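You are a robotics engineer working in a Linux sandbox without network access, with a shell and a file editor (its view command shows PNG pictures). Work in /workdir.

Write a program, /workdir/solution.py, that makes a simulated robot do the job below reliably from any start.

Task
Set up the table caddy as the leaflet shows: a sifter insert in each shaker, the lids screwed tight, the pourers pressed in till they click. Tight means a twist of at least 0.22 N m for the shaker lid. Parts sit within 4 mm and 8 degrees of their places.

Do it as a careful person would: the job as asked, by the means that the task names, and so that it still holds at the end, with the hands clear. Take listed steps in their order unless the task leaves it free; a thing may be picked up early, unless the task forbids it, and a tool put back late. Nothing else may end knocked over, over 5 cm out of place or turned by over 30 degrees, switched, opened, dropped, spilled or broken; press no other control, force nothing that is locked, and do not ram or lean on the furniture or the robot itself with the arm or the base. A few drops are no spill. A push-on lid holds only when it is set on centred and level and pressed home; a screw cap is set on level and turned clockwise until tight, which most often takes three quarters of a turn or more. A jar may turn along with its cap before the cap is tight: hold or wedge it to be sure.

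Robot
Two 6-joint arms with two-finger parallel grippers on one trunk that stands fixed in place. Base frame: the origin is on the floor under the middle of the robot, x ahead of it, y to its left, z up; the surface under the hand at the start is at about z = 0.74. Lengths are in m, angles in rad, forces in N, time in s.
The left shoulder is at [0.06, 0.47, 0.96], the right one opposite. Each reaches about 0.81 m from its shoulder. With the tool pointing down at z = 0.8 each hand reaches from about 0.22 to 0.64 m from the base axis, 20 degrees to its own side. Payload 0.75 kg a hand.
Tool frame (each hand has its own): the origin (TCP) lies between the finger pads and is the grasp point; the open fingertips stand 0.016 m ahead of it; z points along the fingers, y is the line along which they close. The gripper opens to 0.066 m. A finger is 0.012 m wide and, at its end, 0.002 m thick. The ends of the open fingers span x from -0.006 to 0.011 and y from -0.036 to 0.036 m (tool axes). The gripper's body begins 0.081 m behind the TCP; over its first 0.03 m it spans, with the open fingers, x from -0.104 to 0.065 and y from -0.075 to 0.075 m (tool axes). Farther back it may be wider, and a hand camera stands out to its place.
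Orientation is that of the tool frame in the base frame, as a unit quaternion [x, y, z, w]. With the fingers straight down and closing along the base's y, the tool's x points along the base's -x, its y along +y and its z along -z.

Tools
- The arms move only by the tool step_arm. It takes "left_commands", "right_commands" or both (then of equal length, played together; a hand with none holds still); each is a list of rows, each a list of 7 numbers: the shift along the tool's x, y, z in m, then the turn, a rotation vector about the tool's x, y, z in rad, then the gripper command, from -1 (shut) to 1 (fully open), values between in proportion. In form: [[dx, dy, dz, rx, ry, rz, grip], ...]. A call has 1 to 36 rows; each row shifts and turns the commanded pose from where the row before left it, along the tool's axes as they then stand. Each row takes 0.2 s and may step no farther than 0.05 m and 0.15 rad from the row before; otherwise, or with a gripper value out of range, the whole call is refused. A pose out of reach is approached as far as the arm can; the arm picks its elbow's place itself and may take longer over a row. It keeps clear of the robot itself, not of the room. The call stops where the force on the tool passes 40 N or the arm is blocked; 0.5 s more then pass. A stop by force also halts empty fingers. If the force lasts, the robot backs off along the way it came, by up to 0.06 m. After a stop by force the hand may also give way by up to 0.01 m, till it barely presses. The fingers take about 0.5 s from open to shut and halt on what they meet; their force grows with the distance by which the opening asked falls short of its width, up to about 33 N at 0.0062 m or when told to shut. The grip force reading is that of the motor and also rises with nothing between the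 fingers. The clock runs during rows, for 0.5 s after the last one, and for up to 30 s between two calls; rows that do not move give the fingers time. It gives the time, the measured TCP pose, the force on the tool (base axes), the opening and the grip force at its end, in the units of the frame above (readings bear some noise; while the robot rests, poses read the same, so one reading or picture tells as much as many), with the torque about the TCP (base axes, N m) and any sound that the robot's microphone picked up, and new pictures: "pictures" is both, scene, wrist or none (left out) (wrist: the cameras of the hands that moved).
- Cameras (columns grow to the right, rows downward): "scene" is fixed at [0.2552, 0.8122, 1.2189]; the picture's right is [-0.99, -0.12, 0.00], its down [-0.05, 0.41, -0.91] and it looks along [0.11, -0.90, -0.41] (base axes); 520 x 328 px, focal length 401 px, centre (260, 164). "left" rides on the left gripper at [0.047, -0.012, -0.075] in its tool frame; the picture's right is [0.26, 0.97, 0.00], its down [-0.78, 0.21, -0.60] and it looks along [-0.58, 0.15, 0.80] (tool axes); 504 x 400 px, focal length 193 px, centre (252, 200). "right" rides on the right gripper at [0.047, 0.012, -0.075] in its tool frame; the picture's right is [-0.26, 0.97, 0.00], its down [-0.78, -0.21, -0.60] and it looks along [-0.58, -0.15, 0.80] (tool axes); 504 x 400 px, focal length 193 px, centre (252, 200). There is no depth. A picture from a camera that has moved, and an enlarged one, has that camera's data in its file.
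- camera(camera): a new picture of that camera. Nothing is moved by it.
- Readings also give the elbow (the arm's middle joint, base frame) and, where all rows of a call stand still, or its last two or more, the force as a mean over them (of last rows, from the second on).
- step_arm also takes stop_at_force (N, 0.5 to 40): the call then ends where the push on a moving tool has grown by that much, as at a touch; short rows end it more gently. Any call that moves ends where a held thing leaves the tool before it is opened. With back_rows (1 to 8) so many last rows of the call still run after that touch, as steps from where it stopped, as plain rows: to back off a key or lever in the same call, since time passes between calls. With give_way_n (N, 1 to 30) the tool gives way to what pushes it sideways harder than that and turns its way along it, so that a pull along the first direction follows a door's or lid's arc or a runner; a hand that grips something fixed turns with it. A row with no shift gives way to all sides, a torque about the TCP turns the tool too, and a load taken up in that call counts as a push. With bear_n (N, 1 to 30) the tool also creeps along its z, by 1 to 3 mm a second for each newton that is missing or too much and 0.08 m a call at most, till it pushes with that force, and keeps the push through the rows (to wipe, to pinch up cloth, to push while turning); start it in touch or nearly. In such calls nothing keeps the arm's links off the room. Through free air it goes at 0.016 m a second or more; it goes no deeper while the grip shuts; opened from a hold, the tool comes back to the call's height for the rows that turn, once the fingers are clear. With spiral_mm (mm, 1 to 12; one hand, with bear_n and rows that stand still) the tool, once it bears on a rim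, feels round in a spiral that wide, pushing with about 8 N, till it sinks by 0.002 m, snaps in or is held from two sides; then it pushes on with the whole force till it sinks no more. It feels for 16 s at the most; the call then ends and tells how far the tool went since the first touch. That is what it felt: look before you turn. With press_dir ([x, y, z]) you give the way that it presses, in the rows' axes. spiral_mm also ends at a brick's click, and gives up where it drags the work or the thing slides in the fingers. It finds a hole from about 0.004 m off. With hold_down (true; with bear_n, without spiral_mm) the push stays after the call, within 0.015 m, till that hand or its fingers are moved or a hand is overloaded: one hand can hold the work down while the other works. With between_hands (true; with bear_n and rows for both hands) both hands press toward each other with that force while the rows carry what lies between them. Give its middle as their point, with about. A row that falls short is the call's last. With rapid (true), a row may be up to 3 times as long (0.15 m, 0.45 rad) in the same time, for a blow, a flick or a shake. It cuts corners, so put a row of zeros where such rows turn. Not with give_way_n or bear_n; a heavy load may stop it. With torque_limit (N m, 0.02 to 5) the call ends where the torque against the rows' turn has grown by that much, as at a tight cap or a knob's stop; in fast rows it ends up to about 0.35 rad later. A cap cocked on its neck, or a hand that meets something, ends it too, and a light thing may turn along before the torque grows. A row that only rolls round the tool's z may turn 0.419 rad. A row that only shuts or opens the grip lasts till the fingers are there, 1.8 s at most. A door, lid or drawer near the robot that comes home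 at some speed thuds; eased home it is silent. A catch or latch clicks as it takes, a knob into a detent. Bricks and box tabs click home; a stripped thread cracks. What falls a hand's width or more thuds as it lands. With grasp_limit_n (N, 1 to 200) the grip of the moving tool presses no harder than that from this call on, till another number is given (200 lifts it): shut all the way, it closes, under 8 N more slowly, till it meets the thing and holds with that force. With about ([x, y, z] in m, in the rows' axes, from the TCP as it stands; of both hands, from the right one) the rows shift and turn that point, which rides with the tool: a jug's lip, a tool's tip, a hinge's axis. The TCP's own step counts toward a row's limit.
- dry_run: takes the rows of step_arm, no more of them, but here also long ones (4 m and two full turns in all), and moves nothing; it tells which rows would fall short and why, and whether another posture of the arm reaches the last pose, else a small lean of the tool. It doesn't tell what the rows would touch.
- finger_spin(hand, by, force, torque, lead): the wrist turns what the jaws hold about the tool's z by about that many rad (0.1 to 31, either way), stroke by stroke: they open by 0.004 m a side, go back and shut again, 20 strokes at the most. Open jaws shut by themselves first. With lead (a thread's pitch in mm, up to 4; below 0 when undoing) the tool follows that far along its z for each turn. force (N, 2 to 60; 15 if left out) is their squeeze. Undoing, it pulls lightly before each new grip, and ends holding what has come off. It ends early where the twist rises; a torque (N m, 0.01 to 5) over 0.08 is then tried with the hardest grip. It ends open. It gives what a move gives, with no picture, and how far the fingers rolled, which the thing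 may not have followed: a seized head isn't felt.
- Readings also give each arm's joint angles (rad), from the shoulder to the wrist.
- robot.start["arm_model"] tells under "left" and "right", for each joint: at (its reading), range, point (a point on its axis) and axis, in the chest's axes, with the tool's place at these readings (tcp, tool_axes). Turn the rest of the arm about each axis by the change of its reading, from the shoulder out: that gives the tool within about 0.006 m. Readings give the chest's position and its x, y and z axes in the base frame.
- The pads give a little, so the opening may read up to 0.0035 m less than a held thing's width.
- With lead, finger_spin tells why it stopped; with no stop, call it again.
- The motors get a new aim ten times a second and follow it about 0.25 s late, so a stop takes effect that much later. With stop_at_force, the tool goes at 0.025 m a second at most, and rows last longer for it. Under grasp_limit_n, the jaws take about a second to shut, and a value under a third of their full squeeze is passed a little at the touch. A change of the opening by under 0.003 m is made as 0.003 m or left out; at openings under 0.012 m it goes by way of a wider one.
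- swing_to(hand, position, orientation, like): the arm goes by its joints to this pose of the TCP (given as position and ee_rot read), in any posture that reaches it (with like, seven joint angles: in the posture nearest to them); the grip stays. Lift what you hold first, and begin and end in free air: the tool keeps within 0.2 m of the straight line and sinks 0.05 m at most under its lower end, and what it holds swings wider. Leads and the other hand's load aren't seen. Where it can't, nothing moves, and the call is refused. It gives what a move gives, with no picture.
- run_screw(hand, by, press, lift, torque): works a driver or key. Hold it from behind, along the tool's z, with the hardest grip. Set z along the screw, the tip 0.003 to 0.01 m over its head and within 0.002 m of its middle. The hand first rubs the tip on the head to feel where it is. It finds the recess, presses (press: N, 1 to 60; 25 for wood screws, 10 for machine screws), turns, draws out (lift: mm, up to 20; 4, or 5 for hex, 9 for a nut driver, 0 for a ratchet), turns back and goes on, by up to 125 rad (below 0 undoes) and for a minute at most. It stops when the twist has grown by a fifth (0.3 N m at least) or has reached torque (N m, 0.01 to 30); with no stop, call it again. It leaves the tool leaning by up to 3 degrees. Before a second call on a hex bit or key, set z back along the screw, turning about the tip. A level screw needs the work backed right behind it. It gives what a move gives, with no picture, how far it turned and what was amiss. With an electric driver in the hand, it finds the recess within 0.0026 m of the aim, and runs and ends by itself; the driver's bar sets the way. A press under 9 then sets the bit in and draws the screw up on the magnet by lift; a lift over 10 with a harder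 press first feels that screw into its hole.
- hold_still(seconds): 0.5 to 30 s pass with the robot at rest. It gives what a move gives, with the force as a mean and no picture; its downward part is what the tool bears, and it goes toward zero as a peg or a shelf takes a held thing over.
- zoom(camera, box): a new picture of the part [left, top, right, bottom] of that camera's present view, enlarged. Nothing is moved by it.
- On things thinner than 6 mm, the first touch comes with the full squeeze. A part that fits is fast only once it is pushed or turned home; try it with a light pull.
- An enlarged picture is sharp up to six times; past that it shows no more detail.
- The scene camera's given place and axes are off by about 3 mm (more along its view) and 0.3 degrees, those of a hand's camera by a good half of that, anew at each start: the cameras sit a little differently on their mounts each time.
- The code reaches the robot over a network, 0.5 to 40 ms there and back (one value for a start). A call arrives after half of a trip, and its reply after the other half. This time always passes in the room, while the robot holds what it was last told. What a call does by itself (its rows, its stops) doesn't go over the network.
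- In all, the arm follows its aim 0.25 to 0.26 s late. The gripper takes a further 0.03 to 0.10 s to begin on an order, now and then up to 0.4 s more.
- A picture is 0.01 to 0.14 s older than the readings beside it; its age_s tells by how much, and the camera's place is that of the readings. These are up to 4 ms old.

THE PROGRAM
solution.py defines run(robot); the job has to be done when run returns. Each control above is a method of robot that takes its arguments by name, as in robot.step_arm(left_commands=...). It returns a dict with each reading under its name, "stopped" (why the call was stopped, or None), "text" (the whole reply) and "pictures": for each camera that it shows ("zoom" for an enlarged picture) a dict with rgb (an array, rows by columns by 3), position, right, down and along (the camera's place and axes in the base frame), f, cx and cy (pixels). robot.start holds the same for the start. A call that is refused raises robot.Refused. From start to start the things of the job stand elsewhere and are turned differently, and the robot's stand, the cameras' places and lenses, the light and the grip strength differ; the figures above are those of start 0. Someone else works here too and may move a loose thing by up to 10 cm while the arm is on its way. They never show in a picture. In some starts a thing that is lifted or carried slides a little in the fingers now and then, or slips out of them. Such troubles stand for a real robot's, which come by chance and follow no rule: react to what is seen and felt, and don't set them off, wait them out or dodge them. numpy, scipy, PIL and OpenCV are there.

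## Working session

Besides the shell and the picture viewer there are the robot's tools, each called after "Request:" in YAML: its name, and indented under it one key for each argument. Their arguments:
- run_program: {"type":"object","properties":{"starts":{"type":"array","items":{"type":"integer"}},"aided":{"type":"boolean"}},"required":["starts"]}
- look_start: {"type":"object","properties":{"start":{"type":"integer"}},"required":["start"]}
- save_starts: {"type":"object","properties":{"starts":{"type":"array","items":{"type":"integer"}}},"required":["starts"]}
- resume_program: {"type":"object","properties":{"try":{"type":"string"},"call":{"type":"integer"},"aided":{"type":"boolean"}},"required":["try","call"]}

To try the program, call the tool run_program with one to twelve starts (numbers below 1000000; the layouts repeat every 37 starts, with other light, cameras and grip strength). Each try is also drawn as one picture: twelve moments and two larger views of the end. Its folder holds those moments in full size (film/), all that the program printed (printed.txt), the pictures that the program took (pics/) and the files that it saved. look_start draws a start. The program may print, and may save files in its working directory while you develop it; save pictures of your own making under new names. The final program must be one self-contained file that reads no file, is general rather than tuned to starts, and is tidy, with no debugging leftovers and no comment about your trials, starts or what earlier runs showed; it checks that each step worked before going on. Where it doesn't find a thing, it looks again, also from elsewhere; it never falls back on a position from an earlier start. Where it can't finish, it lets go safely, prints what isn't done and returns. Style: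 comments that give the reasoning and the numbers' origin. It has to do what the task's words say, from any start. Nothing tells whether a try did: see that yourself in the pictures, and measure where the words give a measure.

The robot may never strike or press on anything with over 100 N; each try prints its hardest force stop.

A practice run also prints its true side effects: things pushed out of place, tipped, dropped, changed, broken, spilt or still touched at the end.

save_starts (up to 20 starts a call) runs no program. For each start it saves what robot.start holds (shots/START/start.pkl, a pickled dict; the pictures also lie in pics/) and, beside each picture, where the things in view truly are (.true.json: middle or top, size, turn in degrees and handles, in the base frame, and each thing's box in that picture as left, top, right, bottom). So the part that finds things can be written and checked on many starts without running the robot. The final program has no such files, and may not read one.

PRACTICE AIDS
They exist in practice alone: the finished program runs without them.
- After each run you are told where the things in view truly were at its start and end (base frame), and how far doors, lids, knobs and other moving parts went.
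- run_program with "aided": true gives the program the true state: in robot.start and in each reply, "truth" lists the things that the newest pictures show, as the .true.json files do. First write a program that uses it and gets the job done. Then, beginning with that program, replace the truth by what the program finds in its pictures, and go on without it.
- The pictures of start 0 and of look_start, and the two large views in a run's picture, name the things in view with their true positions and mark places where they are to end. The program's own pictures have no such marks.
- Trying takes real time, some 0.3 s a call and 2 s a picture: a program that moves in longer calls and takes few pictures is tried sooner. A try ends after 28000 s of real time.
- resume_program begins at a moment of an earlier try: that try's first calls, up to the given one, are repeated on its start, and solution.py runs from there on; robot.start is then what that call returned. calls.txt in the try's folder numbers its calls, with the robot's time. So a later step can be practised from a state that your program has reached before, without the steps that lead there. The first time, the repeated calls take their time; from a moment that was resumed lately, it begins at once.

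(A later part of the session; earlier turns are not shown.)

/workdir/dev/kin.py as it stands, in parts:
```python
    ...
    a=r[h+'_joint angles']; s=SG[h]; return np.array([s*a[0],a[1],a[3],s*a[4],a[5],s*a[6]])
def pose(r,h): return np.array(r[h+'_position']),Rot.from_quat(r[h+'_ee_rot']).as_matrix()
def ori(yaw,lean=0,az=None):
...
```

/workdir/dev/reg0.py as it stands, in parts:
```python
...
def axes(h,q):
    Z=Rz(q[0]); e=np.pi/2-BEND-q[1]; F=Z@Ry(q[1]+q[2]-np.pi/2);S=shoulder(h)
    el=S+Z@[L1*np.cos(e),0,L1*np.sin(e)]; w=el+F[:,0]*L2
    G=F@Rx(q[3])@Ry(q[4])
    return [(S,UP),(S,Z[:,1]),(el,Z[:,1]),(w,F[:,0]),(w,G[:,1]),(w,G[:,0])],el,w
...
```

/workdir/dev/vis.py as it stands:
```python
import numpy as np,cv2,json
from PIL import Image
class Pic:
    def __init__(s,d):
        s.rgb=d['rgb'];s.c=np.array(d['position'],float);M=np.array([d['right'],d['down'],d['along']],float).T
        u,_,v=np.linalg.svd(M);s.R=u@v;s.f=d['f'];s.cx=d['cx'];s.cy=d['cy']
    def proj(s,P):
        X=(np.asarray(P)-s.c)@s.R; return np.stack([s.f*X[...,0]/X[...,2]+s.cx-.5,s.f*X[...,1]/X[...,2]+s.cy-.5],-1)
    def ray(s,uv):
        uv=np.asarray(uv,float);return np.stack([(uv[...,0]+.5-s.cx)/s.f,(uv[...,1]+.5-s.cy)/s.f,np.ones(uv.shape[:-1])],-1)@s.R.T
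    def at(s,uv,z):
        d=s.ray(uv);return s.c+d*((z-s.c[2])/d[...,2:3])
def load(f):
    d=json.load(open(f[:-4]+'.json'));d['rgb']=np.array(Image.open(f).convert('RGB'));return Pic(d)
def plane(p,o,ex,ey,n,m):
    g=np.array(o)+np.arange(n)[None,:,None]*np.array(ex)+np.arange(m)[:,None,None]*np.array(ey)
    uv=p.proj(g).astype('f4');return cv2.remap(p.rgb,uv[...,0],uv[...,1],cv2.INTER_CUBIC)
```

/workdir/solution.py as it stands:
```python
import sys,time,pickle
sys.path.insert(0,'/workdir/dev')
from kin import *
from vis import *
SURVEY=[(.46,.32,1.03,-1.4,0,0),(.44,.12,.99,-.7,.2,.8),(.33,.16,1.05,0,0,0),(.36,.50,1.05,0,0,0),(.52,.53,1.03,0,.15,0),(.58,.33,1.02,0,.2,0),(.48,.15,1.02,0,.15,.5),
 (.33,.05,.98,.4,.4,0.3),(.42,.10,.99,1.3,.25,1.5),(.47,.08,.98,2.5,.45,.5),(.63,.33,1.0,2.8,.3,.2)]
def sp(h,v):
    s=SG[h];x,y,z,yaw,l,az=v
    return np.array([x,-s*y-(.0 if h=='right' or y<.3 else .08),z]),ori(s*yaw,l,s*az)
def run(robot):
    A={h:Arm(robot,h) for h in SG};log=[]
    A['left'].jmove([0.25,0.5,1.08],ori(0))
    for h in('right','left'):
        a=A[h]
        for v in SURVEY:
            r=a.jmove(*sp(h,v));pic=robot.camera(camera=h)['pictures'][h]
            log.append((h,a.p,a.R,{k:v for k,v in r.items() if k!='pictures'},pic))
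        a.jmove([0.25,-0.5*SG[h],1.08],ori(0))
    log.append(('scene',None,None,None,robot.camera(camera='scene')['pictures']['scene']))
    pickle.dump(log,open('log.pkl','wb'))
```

Request:
run_program:
  starts: [1,2,4,6,7,8,9,11,27,28,31,35]

```text
start 1: the program ran to its end; ended at 52 s after 48 calls; force stops 0; side effects: none; picture: runs/011_start1/film.png
truly, at the start (base frame, m): wooden caddy block middle [0.349, -0.021, 0.768], turned -96.0 degrees; chilli flakes shaker middle [0.453, 0.246, 0.793], turned 81.0 degrees; sifter insert middle [0.447, 0.312, 0.76], turned 169.0 degrees; oregano shaker middle [0.545, 0.171, 0.793], turned -90.0 degrees; sifter insert middle [0.465, 0.171, 0.76], turned -90.0 degrees; hard cheese shaker middle [0.545, 0.375, 0.793], turned -90.0 degrees; sifter insert middle [0.465, 0.375, 0.76], turned -90.0 degrees; salt shaker middle [0.522, 0.235, 0.793], turned 172.0 degrees; sifter insert middle [0.315, 0.309, 0.76], turned -60.0 degrees; olive oil cruet middle [0.558, -0.347, 0.815], turned 13.0 degrees; chilli oil cruet middle [0.31, -0.253, 0.815], turned 15.0 degrees; vinegar cruet middle [0.404, -0.443, 0.815], turned 134.0 degrees; toothpick pot middle [0.427, -0.272, 0.789], turned -145.0 degrees; table card middle [0.453, -0.35, 0.808], turned -90.0 degrees; shaker lid middle [0.309, 0.431, 0.759], turned -138.0 degrees; shaker lid middle [0.385, 0.171, 0.764], turned -90.0 degrees
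truly, at the end (base frame, m): wooden caddy block middle [0.349, -0.021, 0.768], turned -96.0 degrees; chilli flakes shaker middle [0.453, 0.246, 0.793], turned 81.0 degrees; sifter insert middle [0.447, 0.312, 0.76], turned 169.0 degrees; oregano shaker middle [0.545, 0.171, 0.793], turned -90.0 degrees; sifter insert middle [0.465, 0.171, 0.76], turned -90.0 degrees; hard cheese shaker middle [0.545, 0.375, 0.793], turned -90.0 degrees; sifter insert middle [0.465, 0.375, 0.76], turned -90.0 degrees; salt shaker middle [0.522, 0.235, 0.793], turned 172.0 degrees; sifter insert middle [0.315, 0.309, 0.76], turned -60.0 degrees; olive oil cruet middle [0.558, -0.347, 0.815], turned 13.0 degrees; chilli oil cruet middle [0.31, -0.253, 0.815], turned 15.0 degrees; vinegar cruet middle [0.404, -0.443, 0.815], turned 134.0 degrees; toothpick pot middle [0.427, -0.272, 0.789], turned -145.0 degrees; table card middle [0.453, -0.35, 0.808], turned -90.0 degrees; shaker lid middle [0.309, 0.431, 0.759], turned -138.0 degrees; shaker lid middle [0.385, 0.171, 0.764], turned -90.0 degrees

start 2: the program ran to its end; ended at 52 s after 48 calls; force stops 0; side effects: none; picture: runs/011_start2/film.png
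truly, at the start (base frame, m): wooden caddy block middle [0.45, 0.028, 0.768], turned -5.0 degrees; chilli flakes shaker middle [0.545, 0.307, 0.793], turned -90.0 degrees; sifter insert middle [0.465, 0.307, 0.76], turned -90.0 degrees; oregano shaker middle [0.545, 0.171, 0.793], turned -90.0 degrees; sifter insert middle [0.465, 0.171, 0.76], turned -90.0 degrees; hard cheese shaker middle [0.545, 0.375, 0.793], turned -90.0 degrees; sifter insert middle [0.465, 0.375, 0.76], turned -90.0 degrees; salt shaker middle [0.653, 0.261, 0.762], turned 0.0 degrees; sifter insert middle [0.383, 0.235, 0.76], turned -67.0 degrees; olive oil cruet middle [0.562, -0.187, 0.815], turned 129.0 degrees; chilli oil cruet middle [0.46, -0.443, 0.815], turned -169.0 degrees; vinegar cruet middle [0.286, -0.323, 0.815], turned 33.0 degrees; toothpick pot middle [0.324, -0.403, 0.785], turned -41.0 degrees; table card middle [0.453, -0.35, 0.808], turned -90.0 degrees; shaker lid middle [0.332, 0.319, 0.764], turned 7.0 degrees; shaker lid middle [0.385, 0.171, 0.764], turned -90.0 degrees
truly, at the end (base frame, m): wooden caddy block middle [0.45, 0.028, 0.768], turned -5.0 degrees; chilli flakes shaker middle [0.545, 0.307, 0.793], turned -90.0 degrees; sifter insert middle [0.465, 0.307, 0.76], turned -90.0 degrees; oregano shaker middle [0.545, 0.171, 0.793], turned -90.0 degrees; sifter insert middle [0.465, 0.171, 0.76], turned -90.0 degrees; hard cheese shaker middle [0.545, 0.375, 0.793], turned -90.0 degrees; sifter insert middle [0.465, 0.375, 0.76], turned -90.0 degrees; salt shaker middle [0.653, 0.261, 0.762], turned 0.0 degrees; sifter insert middle [0.383, 0.235, 0.76], turned -67.0 degrees; olive oil cruet middle [0.562, -0.187, 0.815], turned 129.0 degrees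; chilli oil cruet middle [0.46, -0.443, 0.815], turned -169.0 degrees; vinegar cruet middle [0.286, -0.323, 0.815], turned 33.0 degrees; toothpick pot middle [0.324, -0.403, 0.785], turned -41.0 degrees; table card middle [0.453, -0.35, 0.808], turned -90.0 degrees; shaker lid middle [0.332, 0.319, 0.764], turned 7.0 degrees; shaker lid middle [0.385, 0.171, 0.764], turned -90.0 degrees

start 4: the program ran to its end; ended at 51 s after 48 calls; force stops 0; side effects: none; picture: runs/011_start4/film.png
truly, at the start (base frame, m): wooden caddy block middle [0.475, -0.02, 0.768], turned -90.0 degrees; chilli flakes shaker middle [0.545, 0.307, 0.793], turned -90.0 degrees; sifter insert middle [0.487, 0.309, 0.76], turned -3.0 degrees; oregano shaker middle [0.545, 0.171, 0.793], turned -90.0 degrees; sifter insert middle [0.446, 0.203, 0.76], turned 21.0 degrees; hard cheese shaker middle [0.513, 0.389, 0.793], turned -16.0 degrees; sifter insert middle [0.275, 0.289, 0.754], turned 165.0 degrees; salt shaker middle [0.545, 0.239, 0.793], turned -90.0 degrees; sifter insert middle [0.372, 0.353, 0.76], turned 31.0 degrees; olive oil cruet middle [0.537, -0.425, 0.815], turned -24.0 degrees; chilli oil cruet middle [0.697, -0.235, 0.762], turned -76.0 degrees; vinegar cruet middle [0.541, -0.217, 0.815], turned -16.0 degrees; toothpick pot middle [0.417, -0.455, 0.785], turned -107.0 degrees; table card middle [0.453, -0.35, 0.808], turned -90.0 degrees; shaker lid middle [0.313, 0.19, 0.764], turned 150.0 degrees; shaker lid middle [0.385, 0.171, 0.764], turned -90.0 degrees
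truly, at the end (base frame, m): wooden caddy block middle [0.475, -0.02, 0.768], turned -90.0 degrees; chilli flakes shaker middle [0.545, 0.307, 0.793], turned -90.0 degrees; sifter insert middle [0.487, 0.309, 0.76], turned -3.0 degrees; oregano shaker middle [0.545, 0.171, 0.793], turned -90.0 degrees; sifter insert middle [0.446, 0.203, 0.76], turned 21.0 degrees; hard cheese shaker middle [0.513, 0.389, 0.793], turned -16.0 degrees; sifter insert middle [0.275, 0.289, 0.754], turned 165.0 degrees; salt shaker middle [0.545, 0.239, 0.793], turned -90.0 degrees; sifter insert middle [0.372, 0.353, 0.76], turned 31.0 degrees; olive oil cruet middle [0.537, -0.425, 0.815], turned -24.0 degrees; chilli oil cruet middle [0.697, -0.235, 0.762], turned -76.0 degrees; vinegar cruet middle [0.541, -0.217, 0.815], turned -16.0 degrees; toothpick pot middle [0.417, -0.455, 0.785], turned -107.0 degrees; table card middle [0.453, -0.35, 0.808], turned -90.0 degrees; shaker lid middle [0.313, 0.19, 0.764], turned 150.0 degrees; shaker lid middle [0.385, 0.171, 0.764], turned -90.0 degrees

start 6: the program ran to its end; ended at 52 s after 48 calls; force stops 0; side effects: none; picture: runs/011_start6/film.png
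truly, at the start (base frame, m): wooden caddy block middle [0.497, -0.025, 0.768], turned 92.0 degrees; chilli flakes shaker middle [0.545, 0.307, 0.793], turned -90.0 degrees; sifter insert middle [0.465, 0.307, 0.76], turned -90.0 degrees; oregano shaker middle [0.545, 0.171, 0.793], turned -90.0 degrees; sifter insert middle [0.465, 0.171, 0.76], turned -90.0 degrees; hard cheese shaker middle [0.671, 0.304, 0.768], turned 93.0 degrees; sifter insert middle [0.4, 0.378, 0.76], turned 97.0 degrees; salt shaker middle [0.459, 0.234, 0.793], turned -75.0 degrees; sifter insert middle [0.546, 0.382, 0.76], turned 75.0 degrees; olive oil cruet middle [0.297, -0.323, 0.815], turned -170.0 degrees; chilli oil cruet middle [0.421, -0.432, 0.815], turned 89.0 degrees; vinegar cruet middle [0.536, -0.412, 0.815], turned 44.0 degrees; toothpick pot middle [0.525, -0.339, 0.785], turned -59.0 degrees; table card middle [0.453, -0.35, 0.808], turned -90.0 degrees; shaker lid middle [0.328, 0.276, 0.764], turned 159.0 degrees; shaker lid middle [0.308, 0.086, 0.764], turned 76.0 degrees
truly, at the end (base frame, m): wooden caddy block middle [0.497, -0.025, 0.768], turned 92.0 degrees; chilli flakes shaker middle [0.545, 0.307, 0.793], turned -90.0 degrees; sifter insert middle [0.465, 0.307, 0.76], turned -90.0 degrees; oregano shaker middle [0.545, 0.171, 0.793], turned -90.0 degrees; sifter insert middle [0.465, 0.171, 0.76], turned -90.0 degrees; hard cheese shaker middle [0.671, 0.304, 0.768], turned 93.0 degrees; sifter insert middle [0.4, 0.378, 0.76], turned 97.0 degrees; salt shaker middle [0.459, 0.234, 0.793], turned -75.0 degrees; sifter insert middle [0.546, 0.382, 0.76], turned 75.0 degrees; olive oil cruet middle [0.297, -0.323, 0.815], turned -170.0 degrees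; chilli oil cruet middle [0.421, -0.432, 0.815], turned 89.0 degrees; vinegar cruet middle [0.536, -0.412, 0.815], turned 44.0 degrees; toothpick pot middle [0.525, -0.339, 0.785], turned -59.0 degrees; table card middle [0.453, -0.35, 0.808], turned -90.0 degrees; shaker lid middle [0.328, 0.276, 0.764], turned 159.0 degrees; shaker lid middle [0.308, 0.086, 0.764], turned 76.0 degrees

start 7: the program ran to its end; ended at 53 s after 48 calls; force stops 0; side effects: none; picture: runs/011_start7/film.png
truly, at the start (base frame, m): wooden caddy block middle [0.5, -0.013, 0.767], turned 2.0 degrees; chilli flakes shaker middle [0.63, 0.283, 0.793], turned -170.0 degrees; sifter insert middle [0.565, 0.307, 0.76], turned -90.0 degrees; oregano shaker middle [0.645, 0.171, 0.793], turned -90.0 degrees; sifter insert middle [0.57, 0.155, 0.76], turned 108.0 degrees; hard cheese shaker middle [0.626, 0.395, 0.793], turned 73.0 degrees; sifter insert middle [0.565, 0.375, 0.76], turned -90.0 degrees; salt shaker middle [0.755, 0.261, 0.762], turned -177.0 degrees; sifter insert middle [0.492, 0.266, 0.76], turned -61.0 degrees; olive oil cruet middle [0.491, -0.453, 0.815], turned -120.0 degrees; chilli oil cruet middle [0.695, -0.546, 0.768], turned 179.0 degrees; vinegar cruet middle [0.688, -0.301, 0.815], turned 109.0 degrees; toothpick pot middle [0.491, -0.182, 0.785], turned -159.0 degrees; table card middle [0.553, -0.35, 0.808], turned -90.0 degrees; shaker lid middle [0.492, 0.351, 0.764], turned -91.0 degrees; shaker lid middle [0.392, 0.123, 0.764], turned 172.0 degrees
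truly, at the end (base frame, m): wooden caddy block middle [0.5, -0.013, 0.767], turned 2.0 degrees; chilli flakes shaker middle [0.63, 0.283, 0.793], turned -170.0 degrees; sifter insert middle [0.565, 0.307, 0.76], turned -90.0 degrees; oregano shaker middle [0.645, 0.171, 0.793], turned -90.0 degrees; sifter insert middle [0.57, 0.155, 0.76], turned 108.0 degrees; hard cheese shaker middle [0.626, 0.395, 0.793], turned 73.0 degrees; sifter insert middle [0.565, 0.375, 0.76], turned -90.0 degrees; salt shaker middle [0.755, 0.261, 0.762], turned -177.0 degrees; sifter insert middle [0.492, 0.266, 0.76], turned -61.0 degrees; olive oil cruet middle [0.491, -0.453, 0.815], turned -120.0 degrees; chilli oil cruet middle [0.695, -0.546, 0.768], turned 179.0 degrees; vinegar cruet middle [0.688, -0.301, 0.815], turned 109.0 degrees; toothpick pot middle [0.491, -0.182, 0.785], turned -159.0 degrees; table card middle [0.553, -0.35, 0.808], turned -90.0 degrees; shaker lid middle [0.492, 0.351, 0.764], turned -91.0 degrees; shaker lid middle [0.392, 0.123, 0.764], turned 172.0 degrees

start 8: the program ran to its end; ended at 52 s after 48 calls; force stops 0; side effects: none; picture: runs/011_start8/film.png
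truly, at the start (base frame, m): wooden caddy block middle [0.482, -0.083, 0.768], turned 13.0 degrees; chilli flakes shaker middle [0.595, 0.307, 0.793], turned -90.0 degrees; sifter insert middle [0.515, 0.307, 0.76], turned -90.0 degrees; oregano shaker middle [0.595, 0.171, 0.793], turned -90.0 degrees; sifter insert middle [0.451, 0.196, 0.76], turned -166.0 degrees; hard cheese shaker middle [0.445, 0.264, 0.793], turned -55.0 degrees; sifter insert middle [0.515, 0.375, 0.76], turned -90.0 degrees; salt shaker middle [0.725, 0.394, 0.762], turned 3.0 degrees; sifter insert middle [0.538, 0.233, 0.76], turned -152.0 degrees; olive oil cruet middle [0.542, -0.454, 0.815], turned 68.0 degrees; chilli oil cruet middle [0.444, -0.543, 0.768], turned -180.0 degrees; vinegar cruet middle [0.351, -0.304, 0.815], turned -126.0 degrees; toothpick pot middle [0.626, -0.513, 0.755], turned 0.0 degrees; table card middle [0.503, -0.35, 0.808], turned -90.0 degrees; shaker lid middle [0.36, 0.259, 0.764], turned -141.0 degrees; shaker lid middle [0.354, 0.162, 0.764], turned 79.0 degrees
truly, at the end (base frame, m): wooden caddy block middle [0.482, -0.083, 0.768], turned 13.0 degrees; chilli flakes shaker middle [0.595, 0.307, 0.793], turned -90.0 degrees; sifter insert middle [0.515, 0.307, 0.76], turned -90.0 degrees; oregano shaker middle [0.595, 0.171, 0.793], turned -90.0 degrees; sifter insert middle [0.451, 0.196, 0.76], turned -166.0 degrees; hard cheese shaker middle [0.445, 0.264, 0.793], turned -55.0 degrees; sifter insert middle [0.515, 0.375, 0.76], turned -90.0 degrees; salt shaker middle [0.725, 0.394, 0.762], turned 3.0 degrees; sifter insert middle [0.538, 0.233, 0.76], turned -152.0 degrees; olive oil cruet middle [0.542, -0.454, 0.815], turned 68.0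 degrees; chilli oil cruet middle [0.444, -0.543, 0.768], turned -180.0 degrees; vinegar cruet middle [0.351, -0.304, 0.815], turned -126.0 degrees; toothpick pot middle [0.626, -0.513, 0.755], turned 0.0 degrees; table card middle [0.503, -0.35, 0.808], turned -90.0 degrees; shaker lid middle [0.36, 0.259, 0.764], turned -141.0 degrees; shaker lid middle [0.354, 0.162, 0.764], turned 79.0 degrees

start 9: the program ran to its end; ended at 52 s after 48 calls; force stops 0; side effects: none; picture: runs/011_start9/film.png
truly, at the start (base frame, m): wooden caddy block middle [0.475, -0.07, 0.768], turned -90.0 degrees; chilli flakes shaker middle [0.545, 0.257, 0.793], turned -90.0 degrees; sifter insert middle [0.444, 0.262, 0.76], turned 12.0 degrees; oregano shaker middle [0.533, 0.165, 0.793], turned 60.0 degrees; sifter insert middle [0.465, 0.121, 0.76], turned -90.0 degrees; hard cheese shaker middle [0.484, 0.326, 0.793], turned 159.0 degrees; sifter insert middle [0.614, 0.186, 0.754], turned 13.0 degrees; salt shaker middle [0.667, 0.247, 0.762], turned 72.0 degrees; sifter insert middle [0.316, 0.245, 0.76], turned -117.0 degrees; olive oil cruet middle [0.332, -0.486, 0.815], turned -167.0 degrees; chilli oil cruet middle [0.693, -0.369, 0.762], turned -6.0 degrees; vinegar cruet middle [0.29, -0.174, 0.815], turned -27.0 degrees; toothpick pot middle [0.292, -0.419, 0.785], turned -19.0 degrees; table card middle [0.453, -0.4, 0.808], turned -90.0 degrees; shaker lid middle [0.317, 0.346, 0.764], turned -46.0 degrees; shaker lid middle [0.386, 0.194, 0.764], turned -52.0 degrees
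truly, at the end (base frame, m): wooden caddy block middle [0.475, -0.07, 0.768], turned -90.0 degrees; chilli flakes shaker middle [0.545, 0.257, 0.793], turned -90.0 degrees; sifter insert middle [0.444, 0.262, 0.76], turned 12.0 degrees; oregano shaker middle [0.533, 0.165, 0.793], turned 60.0 degrees; sifter insert middle [0.465, 0.121, 0.76], turned -90.0 degrees; hard cheese shaker middle [0.484, 0.326, 0.793], turned 159.0 degrees; sifter insert middle [0.614, 0.186, 0.754], turned 13.0 degrees; salt shaker middle [0.667, 0.247, 0.762], turned 72.0 degrees; sifter insert middle [0.316, 0.245, 0.76], turned -117.0 degrees; olive oil cruet middle [0.332, -0.486, 0.815], turned -167.0 degrees; chilli oil cruet middle [0.693, -0.369, 0.762], turned -6.0 degrees; vinegar cruet middle [0.29, -0.174, 0.815], turned -27.0 degrees; toothpick pot middle [0.292, -0.419, 0.785], turned -19.0 degrees; table card middle [0.453, -0.4, 0.808], turned -90.0 degrees; shaker lid middle [0.317, 0.346, 0.764], turned -46.0 degrees; shaker lid middle [0.386, 0.194, 0.764], turned -52.0 degrees

start 11: the program ran to its end; ended at 52 s after 48 calls; force stops 0; side effects: none; picture: runs/011_start11/film.png
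truly, at the start (base frame, m): wooden caddy block middle [0.42, -0.072, 0.768], turned -160.0 degrees; chilli flakes shaker middle [0.545, 0.257, 0.793], turned -90.0 degrees; sifter insert middle [0.433, 0.265, 0.76], turned -131.0 degrees; oregano shaker middle [0.545, 0.121, 0.793], turned -90.0 degrees; sifter insert middle [0.457, 0.155, 0.76], turned 117.0 degrees; hard cheese shaker middle [0.577, 0.333, 0.793], turned 112.0 degrees; sifter insert middle [0.289, 0.145, 0.76], turned -63.0 degrees; salt shaker middle [0.545, 0.189, 0.793], turned -90.0 degrees; sifter insert middle [0.277, 0.32, 0.754], turned 18.0 degrees; olive oil cruet middle [0.534, -0.489, 0.815], turned 113.0 degrees; chilli oil cruet middle [0.523, -0.371, 0.815], turned 0.0 degrees; vinegar cruet middle [0.601, -0.383, 0.815], turned 132.0 degrees; toothpick pot middle [0.459, -0.56, 0.755], turned 11.0 degrees; table card middle [0.453, -0.4, 0.808], turned -90.0 degrees; shaker lid middle [0.429, 0.34, 0.764], turned 164.0 degrees; shaker lid middle [0.318, 0.223, 0.764], turned -32.0 degrees
truly, at the end (base frame, m): wooden caddy block middle [0.42, -0.072, 0.768], turned -160.0 degrees; chilli flakes shaker middle [0.545, 0.257, 0.793], turned -90.0 degrees; sifter insert middle [0.433, 0.265, 0.76], turned -131.0 degrees; oregano shaker middle [0.545, 0.121, 0.793], turned -90.0 degrees; sifter insert middle [0.457, 0.155, 0.76], turned 117.0 degrees; hard cheese shaker middle [0.577, 0.333, 0.793], turned 112.0 degrees; sifter insert middle [0.289, 0.145, 0.76], turned -63.0 degrees; salt shaker middle [0.545, 0.189, 0.793], turned -90.0 degrees; sifter insert middle [0.277, 0.32, 0.754], turned 18.0 degrees; olive oil cruet middle [0.534, -0.489, 0.815], turned 113.0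 degrees; chilli oil cruet middle [0.523, -0.371, 0.815], turned 0.0 degrees; vinegar cruet middle [0.601, -0.383, 0.815], turned 132.0 degrees; toothpick pot middle [0.459, -0.56, 0.755], turned 11.0 degrees; table card middle [0.453, -0.4, 0.808], turned -90.0 degrees; shaker lid middle [0.429, 0.34, 0.764], turned 164.0 degrees; shaker lid middle [0.318, 0.223, 0.764], turned -32.0 degrees

start 27: the program ran to its end; ended at 52 s after 48 calls; force stops 0; side effects: none; picture: runs/011_start27/film.png
truly, at the start (base frame, m): wooden caddy block middle [0.525, -0.07, 0.768], turned -90.0 degrees; chilli flakes shaker middle [0.595, 0.257, 0.793], turned -90.0 degrees; sifter insert middle [0.526, 0.232, 0.76], turned -100.0 degrees; oregano shaker middle [0.595, 0.121, 0.793], turned -90.0 degrees; sifter insert middle [0.515, 0.121, 0.76], turned -90.0 degrees; hard cheese shaker middle [0.624, 0.325, 0.793], turned -89.0 degrees; sifter insert middle [0.376, 0.118, 0.76], turned 162.0 degrees; salt shaker middle [0.619, 0.197, 0.793], turned -6.0 degrees; sifter insert middle [0.341, 0.056, 0.76], turned -19.0 degrees; olive oil cruet middle [0.485, -0.598, 0.768], turned 179.0 degrees; chilli oil cruet middle [0.587, -0.313, 0.815], turned -158.0 degrees; vinegar cruet middle [0.368, -0.167, 0.815], turned -89.0 degrees; toothpick pot middle [0.699, -0.395, 0.755], turned 87.0 degrees; table card middle [0.503, -0.4, 0.808], turned -90.0 degrees; shaker lid middle [0.323, 0.214, 0.759], turned -146.0 degrees; shaker lid middle [0.364, 0.335, 0.764], turned -93.0 degrees
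truly, at the end (base frame, m): wooden caddy block middle [0.525, -0.07, 0.768], turned -90.0 degrees; chilli flakes shaker middle [0.595, 0.257, 0.793], turned -90.0 degrees; sifter insert middle [0.526, 0.232, 0.76], turned -100.0 degrees; oregano shaker middle [0.595, 0.121, 0.793], turned -90.0 degrees; sifter insert middle [0.515, 0.121, 0.76], turned -90.0 degrees; hard cheese shaker middle [0.624, 0.325, 0.793], turned -89.0 degrees; sifter insert middle [0.376, 0.118, 0.76], turned 162.0 degrees; salt shaker middle [0.619, 0.197, 0.793], turned -6.0 degrees; sifter insert middle [0.341, 0.056, 0.76], turned -19.0 degrees; olive oil cruet middle [0.485, -0.598, 0.768], turned 179.0 degrees; chilli oil cruet middle [0.587, -0.313, 0.815], turned -158.0 degrees; vinegar cruet middle [0.368, -0.167, 0.815], turned -89.0 degrees; toothpick pot middle [0.699, -0.395, 0.755], turned 87.0 degrees; table card middle [0.503, -0.4, 0.808], turned -90.0 degrees; shaker lid middle [0.323, 0.214, 0.759], turned -146.0 degrees; shaker lid middle [0.364, 0.335, 0.764], turned -93.0 degrees

start 28: the program ran to its end; ended at 53 s after 48 calls; force stops 0; side effects: none; picture: runs/011_start28/film.png
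truly, at the start (base frame, m): wooden caddy block middle [0.525, -0.12, 0.768], turned -90.0 degrees; chilli flakes shaker middle [0.595, 0.207, 0.793], turned -90.0 degrees; sifter insert middle [0.514, 0.191, 0.76], turned 176.0 degrees; oregano shaker middle [0.522, 0.065, 0.793], turned 13.0 degrees; sifter insert middle [0.455, 0.108, 0.76], turned -153.0 degrees; hard cheese shaker middle [0.592, 0.294, 0.793], turned -55.0 degrees; sifter insert middle [0.515, 0.275, 0.76], turned -90.0 degrees; salt shaker middle [0.595, 0.139, 0.793], turned -90.0 degrees; sifter insert middle [0.408, 0.282, 0.76], turned 27.0 degrees; olive oil cruet middle [0.574, -0.389, 0.815], turned 84.0 degrees; chilli oil cruet middle [0.756, -0.356, 0.762], turned -46.0 degrees; vinegar cruet middle [0.556, -0.659, 0.762], turned 144.0 degrees; toothpick pot middle [0.701, -0.503, 0.755], turned -94.0 degrees; table card middle [0.503, -0.45, 0.808], turned -90.0 degrees; shaker lid middle [0.377, 0.106, 0.764], turned 57.0 degrees; shaker lid middle [0.364, -0.144, 0.764], turned 58.0 degrees
truly, at the end (base frame, m): wooden caddy block middle [0.525, -0.12, 0.768], turned -90.0 degrees; chilli flakes shaker middle [0.595, 0.207, 0.793], turned -90.0 degrees; sifter insert middle [0.514, 0.191, 0.76], turned 176.0 degrees; oregano shaker middle [0.522, 0.065, 0.793], turned 13.0 degrees; sifter insert middle [0.455, 0.108, 0.76], turned -153.0 degrees; hard cheese shaker middle [0.592, 0.294, 0.793], turned -55.0 degrees; sifter insert middle [0.515, 0.275, 0.76], turned -90.0 degrees; salt shaker middle [0.595, 0.139, 0.793], turned -90.0 degrees; sifter insert middle [0.408, 0.282, 0.76], turned 27.0 degrees; olive oil cruet middle [0.574, -0.389, 0.815], turned 84.0 degrees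; chilli oil cruet middle [0.756, -0.356, 0.762], turned -46.0 degrees; vinegar cruet middle [0.556, -0.659, 0.762], turned 144.0 degrees; toothpick pot middle [0.701, -0.503, 0.755], turned -94.0 degrees; table card middle [0.503, -0.45, 0.808], turned -90.0 degrees; shaker lid middle [0.377, 0.106, 0.764], turned 57.0 degrees; shaker lid middle [0.364, -0.144, 0.764], turned 58.0 degrees

start 31: the program ran to its end; ended at 52 s after 48 calls; force stops 0; side effects: none; picture: runs/011_start31/film.png
truly, at the start (base frame, m): wooden caddy block middle [0.475, -0.12, 0.768], turned -90.0 degrees; chilli flakes shaker middle [0.545, 0.207, 0.793], turned -90.0 degrees; sifter insert middle [0.465, 0.207, 0.76], turned -90.0 degrees; oregano shaker middle [0.545, 0.071, 0.793], turned -90.0 degrees; sifter insert middle [0.485, 0.121, 0.76], turned -92.0 degrees; hard cheese shaker middle [0.684, 0.136, 0.762], turned -131.0 degrees; sifter insert middle [0.299, 0.315, 0.76], turned -121.0 degrees; salt shaker middle [0.325, 0.162, 0.793], turned 1.0 degrees; sifter insert middle [0.288, -0.029, 0.76], turned -98.0 degrees; olive oil cruet middle [0.702, -0.505, 0.762], turned -85.0 degrees; chilli oil cruet middle [0.304, -0.39, 0.815], turned -107.0 degrees; vinegar cruet middle [0.365, -0.542, 0.815], turned -14.0 degrees; toothpick pot middle [0.472, -0.515, 0.785], turned -11.0 degrees; table card middle [0.453, -0.45, 0.808], turned -90.0 degrees; shaker lid middle [0.32, 0.043, 0.764], turned 115.0 degrees; shaker lid middle [0.385, 0.071, 0.764], turned -90.0 degrees
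truly, at the end (base frame, m): wooden caddy block middle [0.475, -0.12, 0.768], turned -90.0 degrees; chilli flakes shaker middle [0.545, 0.207, 0.793], turned -90.0 degrees; sifter insert middle [0.465, 0.207, 0.76], turned -90.0 degrees; oregano shaker middle [0.545, 0.071, 0.793], turned -90.0 degrees; sifter insert middle [0.485, 0.121, 0.76], turned -92.0 degrees; hard cheese shaker middle [0.684, 0.136, 0.762], turned -131.0 degrees; sifter insert middle [0.299, 0.315, 0.76], turned -121.0 degrees; salt shaker middle [0.325, 0.162, 0.793], turned 1.0 degrees; sifter insert middle [0.288, -0.029, 0.76], turned -98.0 degrees; olive oil cruet middle [0.702, -0.505, 0.762], turned -85.0 degrees; chilli oil cruet middle [0.304, -0.39, 0.815], turned -107.0 degrees; vinegar cruet middle [0.365, -0.542, 0.815], turned -14.0 degrees; toothpick pot middle [0.472, -0.515, 0.785], turned -11.0 degrees; table card middle [0.453, -0.45, 0.808], turned -90.0 degrees; shaker lid middle [0.32, 0.043, 0.764], turned 115.0 degrees; shaker lid middle [0.385, 0.071, 0.764], turned -90.0 degrees

start 35: the program ran to its end; ended at 52 s after 48 calls; force stops 0; side effects: none; picture: runs/011_start35/film.png
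truly, at the start (base frame, m): wooden caddy block middle [0.475, -0.02, 0.768], turned -90.0 degrees; chilli flakes shaker middle [0.545, 0.307, 0.793], turned -90.0 degrees; sifter insert middle [0.481, 0.288, 0.76], turned 81.0 degrees; oregano shaker middle [0.545, 0.171, 0.793], turned -90.0 degrees; sifter insert middle [0.472, 0.162, 0.76], turned 113.0 degrees; hard cheese shaker middle [0.592, 0.398, 0.793], turned -20.0 degrees; sifter insert middle [0.385, 0.167, 0.76], turned 104.0 degrees; salt shaker middle [0.443, 0.389, 0.793], turned -81.0 degrees; sifter insert middle [0.317, 0.057, 0.76], turned -62.0 degrees; olive oil cruet middle [0.527, -0.439, 0.815], turned 47.0 degrees; chilli oil cruet middle [0.451, -0.443, 0.815], turned 85.0 degrees; vinegar cruet middle [0.704, -0.316, 0.762], turned -156.0 degrees; toothpick pot middle [0.529, -0.24, 0.769], turned 96.0 degrees; table card middle [0.453, -0.35, 0.808], turned -90.0 degrees; shaker lid middle [0.362, 0.373, 0.764], turned 178.0 degrees; shaker lid middle [0.287, 0.205, 0.764], turned -2.0 degrees
truly, at the end (base frame, m): wooden caddy block middle [0.475, -0.02, 0.768], turned -90.0 degrees; chilli flakes shaker middle [0.545, 0.307, 0.793], turned -90.0 degrees; sifter insert middle [0.481, 0.288, 0.76], turned 81.0 degrees; oregano shaker middle [0.545, 0.171, 0.793], turned -90.0 degrees; sifter insert middle [0.472, 0.162, 0.76], turned 113.0 degrees; hard cheese shaker middle [0.592, 0.398, 0.793], turned -20.0 degrees; sifter insert middle [0.385, 0.167, 0.76], turned 104.0 degrees; salt shaker middle [0.443, 0.389, 0.793], turned -81.0 degrees; sifter insert middle [0.317, 0.057, 0.76], turned -62.0 degrees; olive oil cruet middle [0.527, -0.439, 0.815], turned 47.0 degrees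; chilli oil cruet middle [0.451, -0.443, 0.815], turned 85.0 degrees; vinegar cruet middle [0.704, -0.316, 0.762], turned -156.0 degrees; toothpick pot middle [0.529, -0.24, 0.769], turned 96.0 degrees; table card middle [0.453, -0.35, 0.808], turned -90.0 degrees; shaker lid middle [0.362, 0.373, 0.764], turned 178.0 degrees; shaker lid middle [0.287, 0.205, 0.764], turned -2.0 degrees
```

```bash
cd /workdir
mkdir -p src; cat > src/10_geometry.py <<'E'
import itertools

import cv2
import numpy as np
from scipy.spatial.transform import Rotation

# ---------------------------------------------------------------- geometry
# A pose is a 4 x 4 matrix in the base frame. Lengths are in m, angles in rad.

UP = np.array([0.0, 0.0, 1.0])
DOWN = np.diag([-1.0, 1.0, -1.0])  # fingers down, closing along the base's y


def rot_x(a):
    c, s = np.cos(a), np.sin(a)
    return np.array([[1, 0, 0], [0, c, -s], [0, s, c]])


def rot_y(a):
    c, s = np.cos(a), np.sin(a)
    return np.array([[c, 0, s], [0, 1, 0], [-s, 0, c]])


def rot_z(a):
    c, s = np.cos(a), np.sin(a)
    return np.array([[c, -s, 0], [s, c, 0], [0, 0, 1]])


def rot(vector):
    return cv2.Rodrigues(np.array(vector, float))[0]


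def rotvec(R):
    return Rotation.from_matrix(R).as_rotvec()


def pose(p=(0, 0, 0), R=None):
    T = np.eye(4)
    T[:3, 3] = p
    if R is not None:
        T[:3, :3] = R
    return T


def inv(T):
    return pose(-T[:3, :3].T @ T[:3, 3], T[:3, :3].T)


def apply(T, points):
    return np.asarray(points) @ T[:3, :3].T + T[:3, 3]


def shifted(T, by):
    return pose(T[:3, 3] + by, T[:3, :3])


def nudged(T, twist):
    """T shifted by twist[:3] and turned about its origin by twist[3:], in base axes."""
    return pose(T[:3, 3] + twist[:3], rot(twist[3:]) @ T[:3, :3])


def between(A, B):
    """The twist that nudges A into B."""
    return np.r_[B[:3, 3] - A[:3, 3], rotvec(B[:3, :3] @ A[:3, :3].T)]


def norm(v):
    return np.linalg.norm(v, axis=-1)


def unit(v):
    return v / (norm(v)[..., None] + 1e-12)


def wrap(a, period=2 * np.pi):
    return (a + period / 2) % period - period / 2


def heading(v):
    return np.arctan2(v[1], v[0])


def compass(a):
    return np.array([np.cos(a), np.sin(a), 0.0])


def tool_axes(yaw, lean=0.0, towards=0.0):
    """Fingers down and turned by yaw, their tips then swung by lean towards a heading."""
    return rot(compass(towards - np.pi / 2) * lean) @ rot_z(yaw) @ DOWN


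def grid(*axes):
    return np.stack(np.meshgrid(*axes, indexing="ij"), -1).reshape(-1, len(axes))


def span(half, step):
    """Evenly spaced values from -half to half, zero among them."""
    n = int(round(half / step))
    return np.arange(-n, n + 1) * step


def robust_fit(residual, sigma, scale, x=None, rounds=4):
    """Gauss-Newton with Cauchy weights; the unknowns are held near zero by their sigma.

    Returns the unknowns, the last residuals and the unknowns' covariance."""
    sigma = np.asarray(sigma, float)
    u = np.zeros(len(sigma)) if x is None else x / sigma
    r = residual(u * sigma)
    J = np.array([(residual((u + 1e-3 * e) * sigma) - r) / 1e-3 for e in np.eye(len(u))]).T
    for _ in range(rounds):
        w = 1 / (scale ** 2 + r ** 2)
        H = (J.T * w) @ J + np.eye(len(u))
        u = u - np.linalg.solve(H, J.T @ (w * r) + u)
        r = residual(u * sigma)
    return u * sigma, r, np.linalg.inv(H) * np.outer(sigma, sigma)
E
cat > src/20_kinematics.py <<'E'
# ---------------------------------------------------------------- the arms' kinematics
# Link lengths as robot.start["arm_model"] gives them. The upper arm has a 0.06 m dog-leg.
UPPER_ARM, FOREARM, HAND = 0.3059, 0.3, 0.1997
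DOG_LEG = np.arctan2(0.06, 0.3)
LINK_TO_TOOL = np.array([[0.0, 0, 1], [0, 1, 0], [-1, 0, 0]])
# Joint ranges with a margin; the elbow also stays 0.2 rad short of a straight arm.
JOINT_LOW = np.array([-1.6, -1.0, DOG_LEG + 0.2, -2.2, 0.12, -2.95])
JOINT_HIGH = np.array([1.6, 1.17, 2.6, 2.2, 2.1, 2.95])


class Kinematics:
    """One arm. Joints: shoulder yaw and pitch, elbow, forearm roll, wrist pitch, wrist roll.

    The true joints are the read ones plus constant offsets and a sag that grows with the
    reach. These, and how the camera sits on its mount, are in `errors` once calibrated."""

    # How large each error may be: six offsets, two sags, the camera's shift and turn.
    SIGMA = np.array([0.02, 0.012, 0.012, 0.05, 0.03, 0.04, 0.01, 0.01] + [0.002] * 3 + [0.003] * 3)

    def __init__(self, name, start):
        self.name = name
        self.side = -1 if name == "left" else 1  # the left arm is the right one mirrored
        self.shoulder = np.array(start["arm_model"][name]["point"][1]) + start["chest position"]
        self.errors = np.zeros(len(self.SIGMA))
        self.mount = inv(self.read_pose(start)) @ camera_pose(start["pictures"][name])

    def read_pose(self, reply):
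        R = Rotation.from_quat(reply[self.name + "_ee_rot"]).as_matrix()
        return pose(reply[self.name + "_position"], R)

    def read_joints(self, reply):
        a, s = reply[self.name + "_joint angles"], self.side
        return np.array([s * a[0], a[1], a[3], s * a[4], a[5], s * a[6]])

    def links(self, q):
        """The elbow, the wrist and the tool's pose."""
        yaw, rise = rot_z(q[0]), np.pi / 2 - DOG_LEG - q[1]
        forearm = yaw @ rot_y(q[1] + q[2] - np.pi / 2)
        elbow = self.shoulder + yaw @ [UPPER_ARM * np.cos(rise), 0, UPPER_ARM * np.sin(rise)]
        wrist = elbow + FOREARM * forearm[:, 0]
        R = forearm @ rot_x(q[3]) @ rot_y(q[4]) @ rot_x(q[5]) @ LINK_TO_TOOL
        return elbow, wrist, pose(wrist + HAND * R[:, 2], R)

    def forward(self, q):
        return self.links(q)[2]

    def inverse(self, T):
        """Elbow-up joints for poses (..., 4, 4); NaN where the wrist is out of reach."""
        R = T[..., :3, :3]
        w = T[..., :3, 3] - HAND * R[..., 2] - self.shoulder
        c = ((w ** 2).sum(-1) - UPPER_ARM ** 2 - FOREARM ** 2) / (2 * UPPER_ARM * FOREARM)
        bend = np.arccos(np.where(abs(c) < 1, c, np.nan))
        yaw = np.arctan2(w[..., 1], w[..., 0])
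        rise = np.arctan2(w[..., 2], np.hypot(w[..., 0], w[..., 1])) + np.arctan2(
            FOREARM * np.sin(bend), UPPER_ARM + FOREARM * np.cos(bend))
        dip = bend - rise
        x = np.stack([np.cos(yaw) * np.cos(dip), np.sin(yaw) * np.cos(dip), -np.sin(dip)], -1)
        y = np.stack([-np.sin(yaw), np.cos(yaw), 0 * yaw], -1)
        M = np.stack([x, y, np.cross(x, y)], -2) @ R @ LINK_TO_TOOL.T
        return np.stack([yaw, np.pi / 2 - DOG_LEG - rise, bend + DOG_LEG,
                         np.arctan2(M[..., 1, 0], -M[..., 2, 0]),
                         np.arccos(np.clip(M[..., 0, 0], -1, 1)),
                         np.arctan2(M[..., 0, 1], M[..., 0, 2])], -1)

    def offsets(self, q, errors=None):
        e = self.errors if errors is None else errors
        upper, fore = np.sin(q[1] + DOG_LEG), np.sin(q[1] + q[2])  # the links' lever arms
        return e[:6] + [0, e[6] * (upper + fore - 1.5), e[7] * (fore - 1), 0, 0, 0]

    def correction(self, q, errors=None):
        """What turns a pose read at the joints q into the true one."""
        return self.forward(q + self.offsets(q, errors)) @ inv(self.forward(q))

    def remount(self, errors=None):
        """The true camera in the frame of the given one."""
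        e = self.errors if errors is None else errors
        return pose(e[8:11], rot(e[11:14]))

    def reaches(self, T):
        q = self.inverse(T) - self.errors[:6]
        return ((q > JOINT_LOW) & (q < JOINT_HIGH)).all(-1)
E
cat > src/30_views.py <<'E'
# ---------------------------------------------------------------- pictures

def camera_pose(picture):
    u, _, v = np.linalg.svd(np.array([picture["right"], picture["down"], picture["along"]]).T)
    return pose(picture["position"], u @ v)


# The corners of one finger in tool axes, y counted from its pad, as the hand cameras show it.
FINGER = np.array([[x * s, y, z] for s in (1, -1) for x, y, z in
                   [(0.007, 0, 0.016), (0.007, 0.004, 0.016), (0.019, 0, -0.056),
                    (0.016, 0.036, -0.05)]])


def sample(image, uv, nearest=False):
    """The image's values at pixel places (..., 2); zero outside."""
    n = uv.size // 2
    flat = np.zeros((-(-max(n, 1) // 1024) * 1024, 2), np.float32)  # remap wants short rows
    flat[:n] = uv.reshape(-1, 2)
    out = cv2.remap(image, flat.reshape(-1, 1024, 2), None,
                    cv2.INTER_NEAREST if nearest else cv2.INTER_LINEAR)
    return out.reshape(len(flat), -1)[:n].reshape(uv.shape[:-1] + image.shape[2:])


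class View:
    """A picture with its camera. `free` is 0 where the camera's own fingers are."""

    def __init__(self, picture, kin=None, reply=None):
        self.rgb = np.ascontiguousarray(picture["rgb"], np.uint8)
        self.f = picture["f"]
        self.centre = np.array([picture["cx"], picture["cy"]]) - 0.5  # pixel middles are whole
        self.given = self.T = camera_pose(picture)
        self.kin = kin
        self.free = np.ones(self.rgb.shape[:2], np.uint8)
        if kin:
            self.joints = kin.read_joints(reply)
            self.T = self.true_pose()
            self.mask_fingers(reply[kin.name + "_finger_gap"])

    def true_pose(self, errors=None):
        return self.kin.correction(self.joints, errors) @ self.given @ self.kin.remount(errors)

    def mask_fingers(self, gap):
        camera = self.kin.mount @ self.kin.remount()
        for side in (1, -1):
            for part in (FINGER, FINGER_MOUNT):
                uv = self.project((part + [0, gap / 2, 0]) * [1, side, 1], camera)
                hull = cv2.convexHull(np.clip(uv, -3e4, 3e4).astype(np.int32))
                cv2.fillConvexPoly(self.free, hull, 0)
        margin = 2 * int(0.02 * self.f) + 1  # 2 mm at the fingertips, for the mount's error
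        self.free = cv2.erode(self.free, np.ones((margin, margin), np.uint8))

    @property
    def eye(self):
        return self.T[:3, 3]

    def project(self, points, T=None):
        T = self.T if T is None else T
        X = (points - T[:3, 3]) @ T[:3, :3]
        return self.f * X[..., :2] / np.maximum(X[..., 2:], 1e-4) + self.centre

    def rays(self, uv):
        xy = (np.asarray(uv, float) - self.centre) / self.f
        return np.concatenate([xy, np.ones_like(xy[..., :1])], -1) @ self.T[:3, :3].T

    def on_level(self, uv, z):
        d = self.rays(uv)
        return self.eye + d * (z - self.eye[2]) / np.minimum(d[..., 2:], -1e-3)

    def sees(self, points):
        return sample(self.free, self.project(points), True) > 0

    def pixel_size(self, point):
        return max((point - self.eye) @ self.T[:3, 2], 0.02) / self.f

    def colours(self, uv):
        """Log colours: a step in them is the same in bright and in dim light."""
        return np.log(sample(self.rgb, uv).astype(np.float32) + 12)

    def snap(self, points, outward, along, reach, contrast=None, T=None):
        """Looks for each model edge within `reach` pixels across it.

        contrast is the expected step of log colour going outward; without it any step counts.
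        Returns the pixels found, the edges' normals there and the steps' strengths."""
        uv = self.project(points, T)
        t = unit(self.project(points + 1e-3 * along, T) - uv)
        n = np.stack([t[:, 1], -t[:, 0]], 1)
        n *= np.sign(((self.project(points + 1e-3 * outward, T) - uv) * n).sum(1))[:, None]
        pitch = max(0.5, reach / 10)
        s = span(reach + 3 * pitch, pitch)
        line = uv[:, None] + n[:, None] * s[:, None]
        c = sum(self.colours(line + k * pitch * t[:, None]) for k in (-2, 0, 2)) / 3
        d = c[:, 4:] + c[:, 3:-1] - c[:, 1:-3] - c[:, :-4]
        step = norm(d) / 3.5 if contrast is None else (d * contrast[..., None, :]).sum(2) / 2
        s = s[2:-2]
        k = (step * np.exp(-0.5 * (s / reach) ** 2))[:, 1:-1].argmax(1) + 1
        a, b, c = (step[np.arange(len(k)), k + j] for j in (-1, 0, 1))
        offset = s[k] + pitch * np.clip((a - c) / np.minimum(2 * (a - 2 * b + c), -1e-6), -1, 1)
        clear = sample(self.free, line[:, ::3], True).min(1) > 0
        return uv + n * offset[:, None], n, b * clear
E
sed -i 's/^def sample(image/FINGER_MOUNT = np.array([[x * s, y, z] for s in (1, -1) for x, y, z in\n                         [(0.019, 0, -0.05), (0.019, 0, -0.081), (0.014, 0.036, -0.043),\n                          (0.019, 0.045, -0.081)]])\n\n\ndef sample(image/' src/30_views.py
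cat > build.py <<'E'
import glob,sys
def build(out='solution.py',extra=''):
    s='\n\n'.join(open(f).read() for f in sorted(glob.glob('/workdir/src/*.py')))
    if extra: s+='\n\n'+open(extra).read()
    open('/workdir/'+out,'w').write(s)
if __name__=='__main__':
    build('dev/sol.py')
    build('solution.py',sys.argv[1] if len(sys.argv)>1 else '')
E
cat > dev/ds.py <<'E'
import pickle,json,sys
sys.path.insert(0,'/workdir');import build;build.build('dev/sol.py')
from sol import *
from PIL import Image
np.set_printoptions(precision=3,suppress=True,linewidth=200)
STARTS=[1,2,4,6,7,8,9,11,27,28,31,35]
def load(s,run='011'):
    st=pickle.load(open(f'/workdir/shots/{s}/start.pkl','rb'))
    K={h:Kinematics(h,st) for h in('left','right')}
    V=[View(pic,K.get(h),r) for h,_,_,r,pic in pickle.load(open(f'/workdir/runs/{run}_start{s}/log.pkl','rb'))]
    return K,V
def truth(s): return json.load(open(f'/workdir/shots/{s}/pics/000_scene.true.json'))['things']
def mont(ims,cols=4,sc=1,f='/workdir/m.png'):
    ims=[cv2.resize(i,None,fx=sc,fy=sc,interpolation=cv2.INTER_AREA if sc<1 else cv2.INTER_CUBIC) for i in ims]
    h=max(i.shape[0] for i in ims);w=max(i.shape[1] for i in ims);W=np.zeros((h*-(-len(ims)//cols),w*min(cols,len(ims)),3),'u1')
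    for k,i in enumerate(ims): W[h*(k//cols):][:i.shape[0],w*(k%cols):w*(k%cols)+i.shape[1]]=i if i.ndim==3 else i[...,None]
    Image.fromarray(W).save(f)
E
cd dev; python3 -c "
from ds import *
K,V=load(3,'010');o=[]
for v in V[10:14]+V[22:26]:
  if v.kin:
    im=np.clip(v.rgb*1.6,0,255).astype('u1');cv2.drawContours(im,cv2.findContours(v.free,cv2.RETR_LIST,1)[0],-1,(0,255,0));o.append(im)
mont(o,4,.8)
for s in STARTS[:5]:
    K,V=load(s);print(V[0].f,K['left'].mount[:3,3],K['left'].mount[:3,2],K['right'].mount[:3,3],K['right'].mount[:3,2],K['left'].shoulder)
"
```

```text
193.2 [ 0.047 -0.013 -0.075] [-0.576  0.152  0.803] [ 0.047  0.013 -0.077] [-0.576 -0.153  0.803] [0.06 0.47 0.96]
193.2 [ 0.047 -0.014 -0.075] [-0.578  0.152  0.802] [ 0.048  0.013 -0.076] [-0.58  -0.153  0.8  ] [0.06 0.47 0.96]
193.2 [ 0.047 -0.013 -0.075] [-0.575  0.152  0.804] [ 0.048  0.013 -0.076] [-0.578 -0.153  0.802] [0.06 0.47 0.96]
193.2 [ 0.047 -0.012 -0.075] [-0.575  0.153  0.803] [ 0.047  0.012 -0.076] [-0.576 -0.153  0.803] [0.06 0.47 0.96]
193.2 [ 0.047 -0.011 -0.075] [-0.576  0.153  0.803] [ 0.047  0.012 -0.077] [-0.576 -0.154  0.803] [0.06 0.47 0.96]
```

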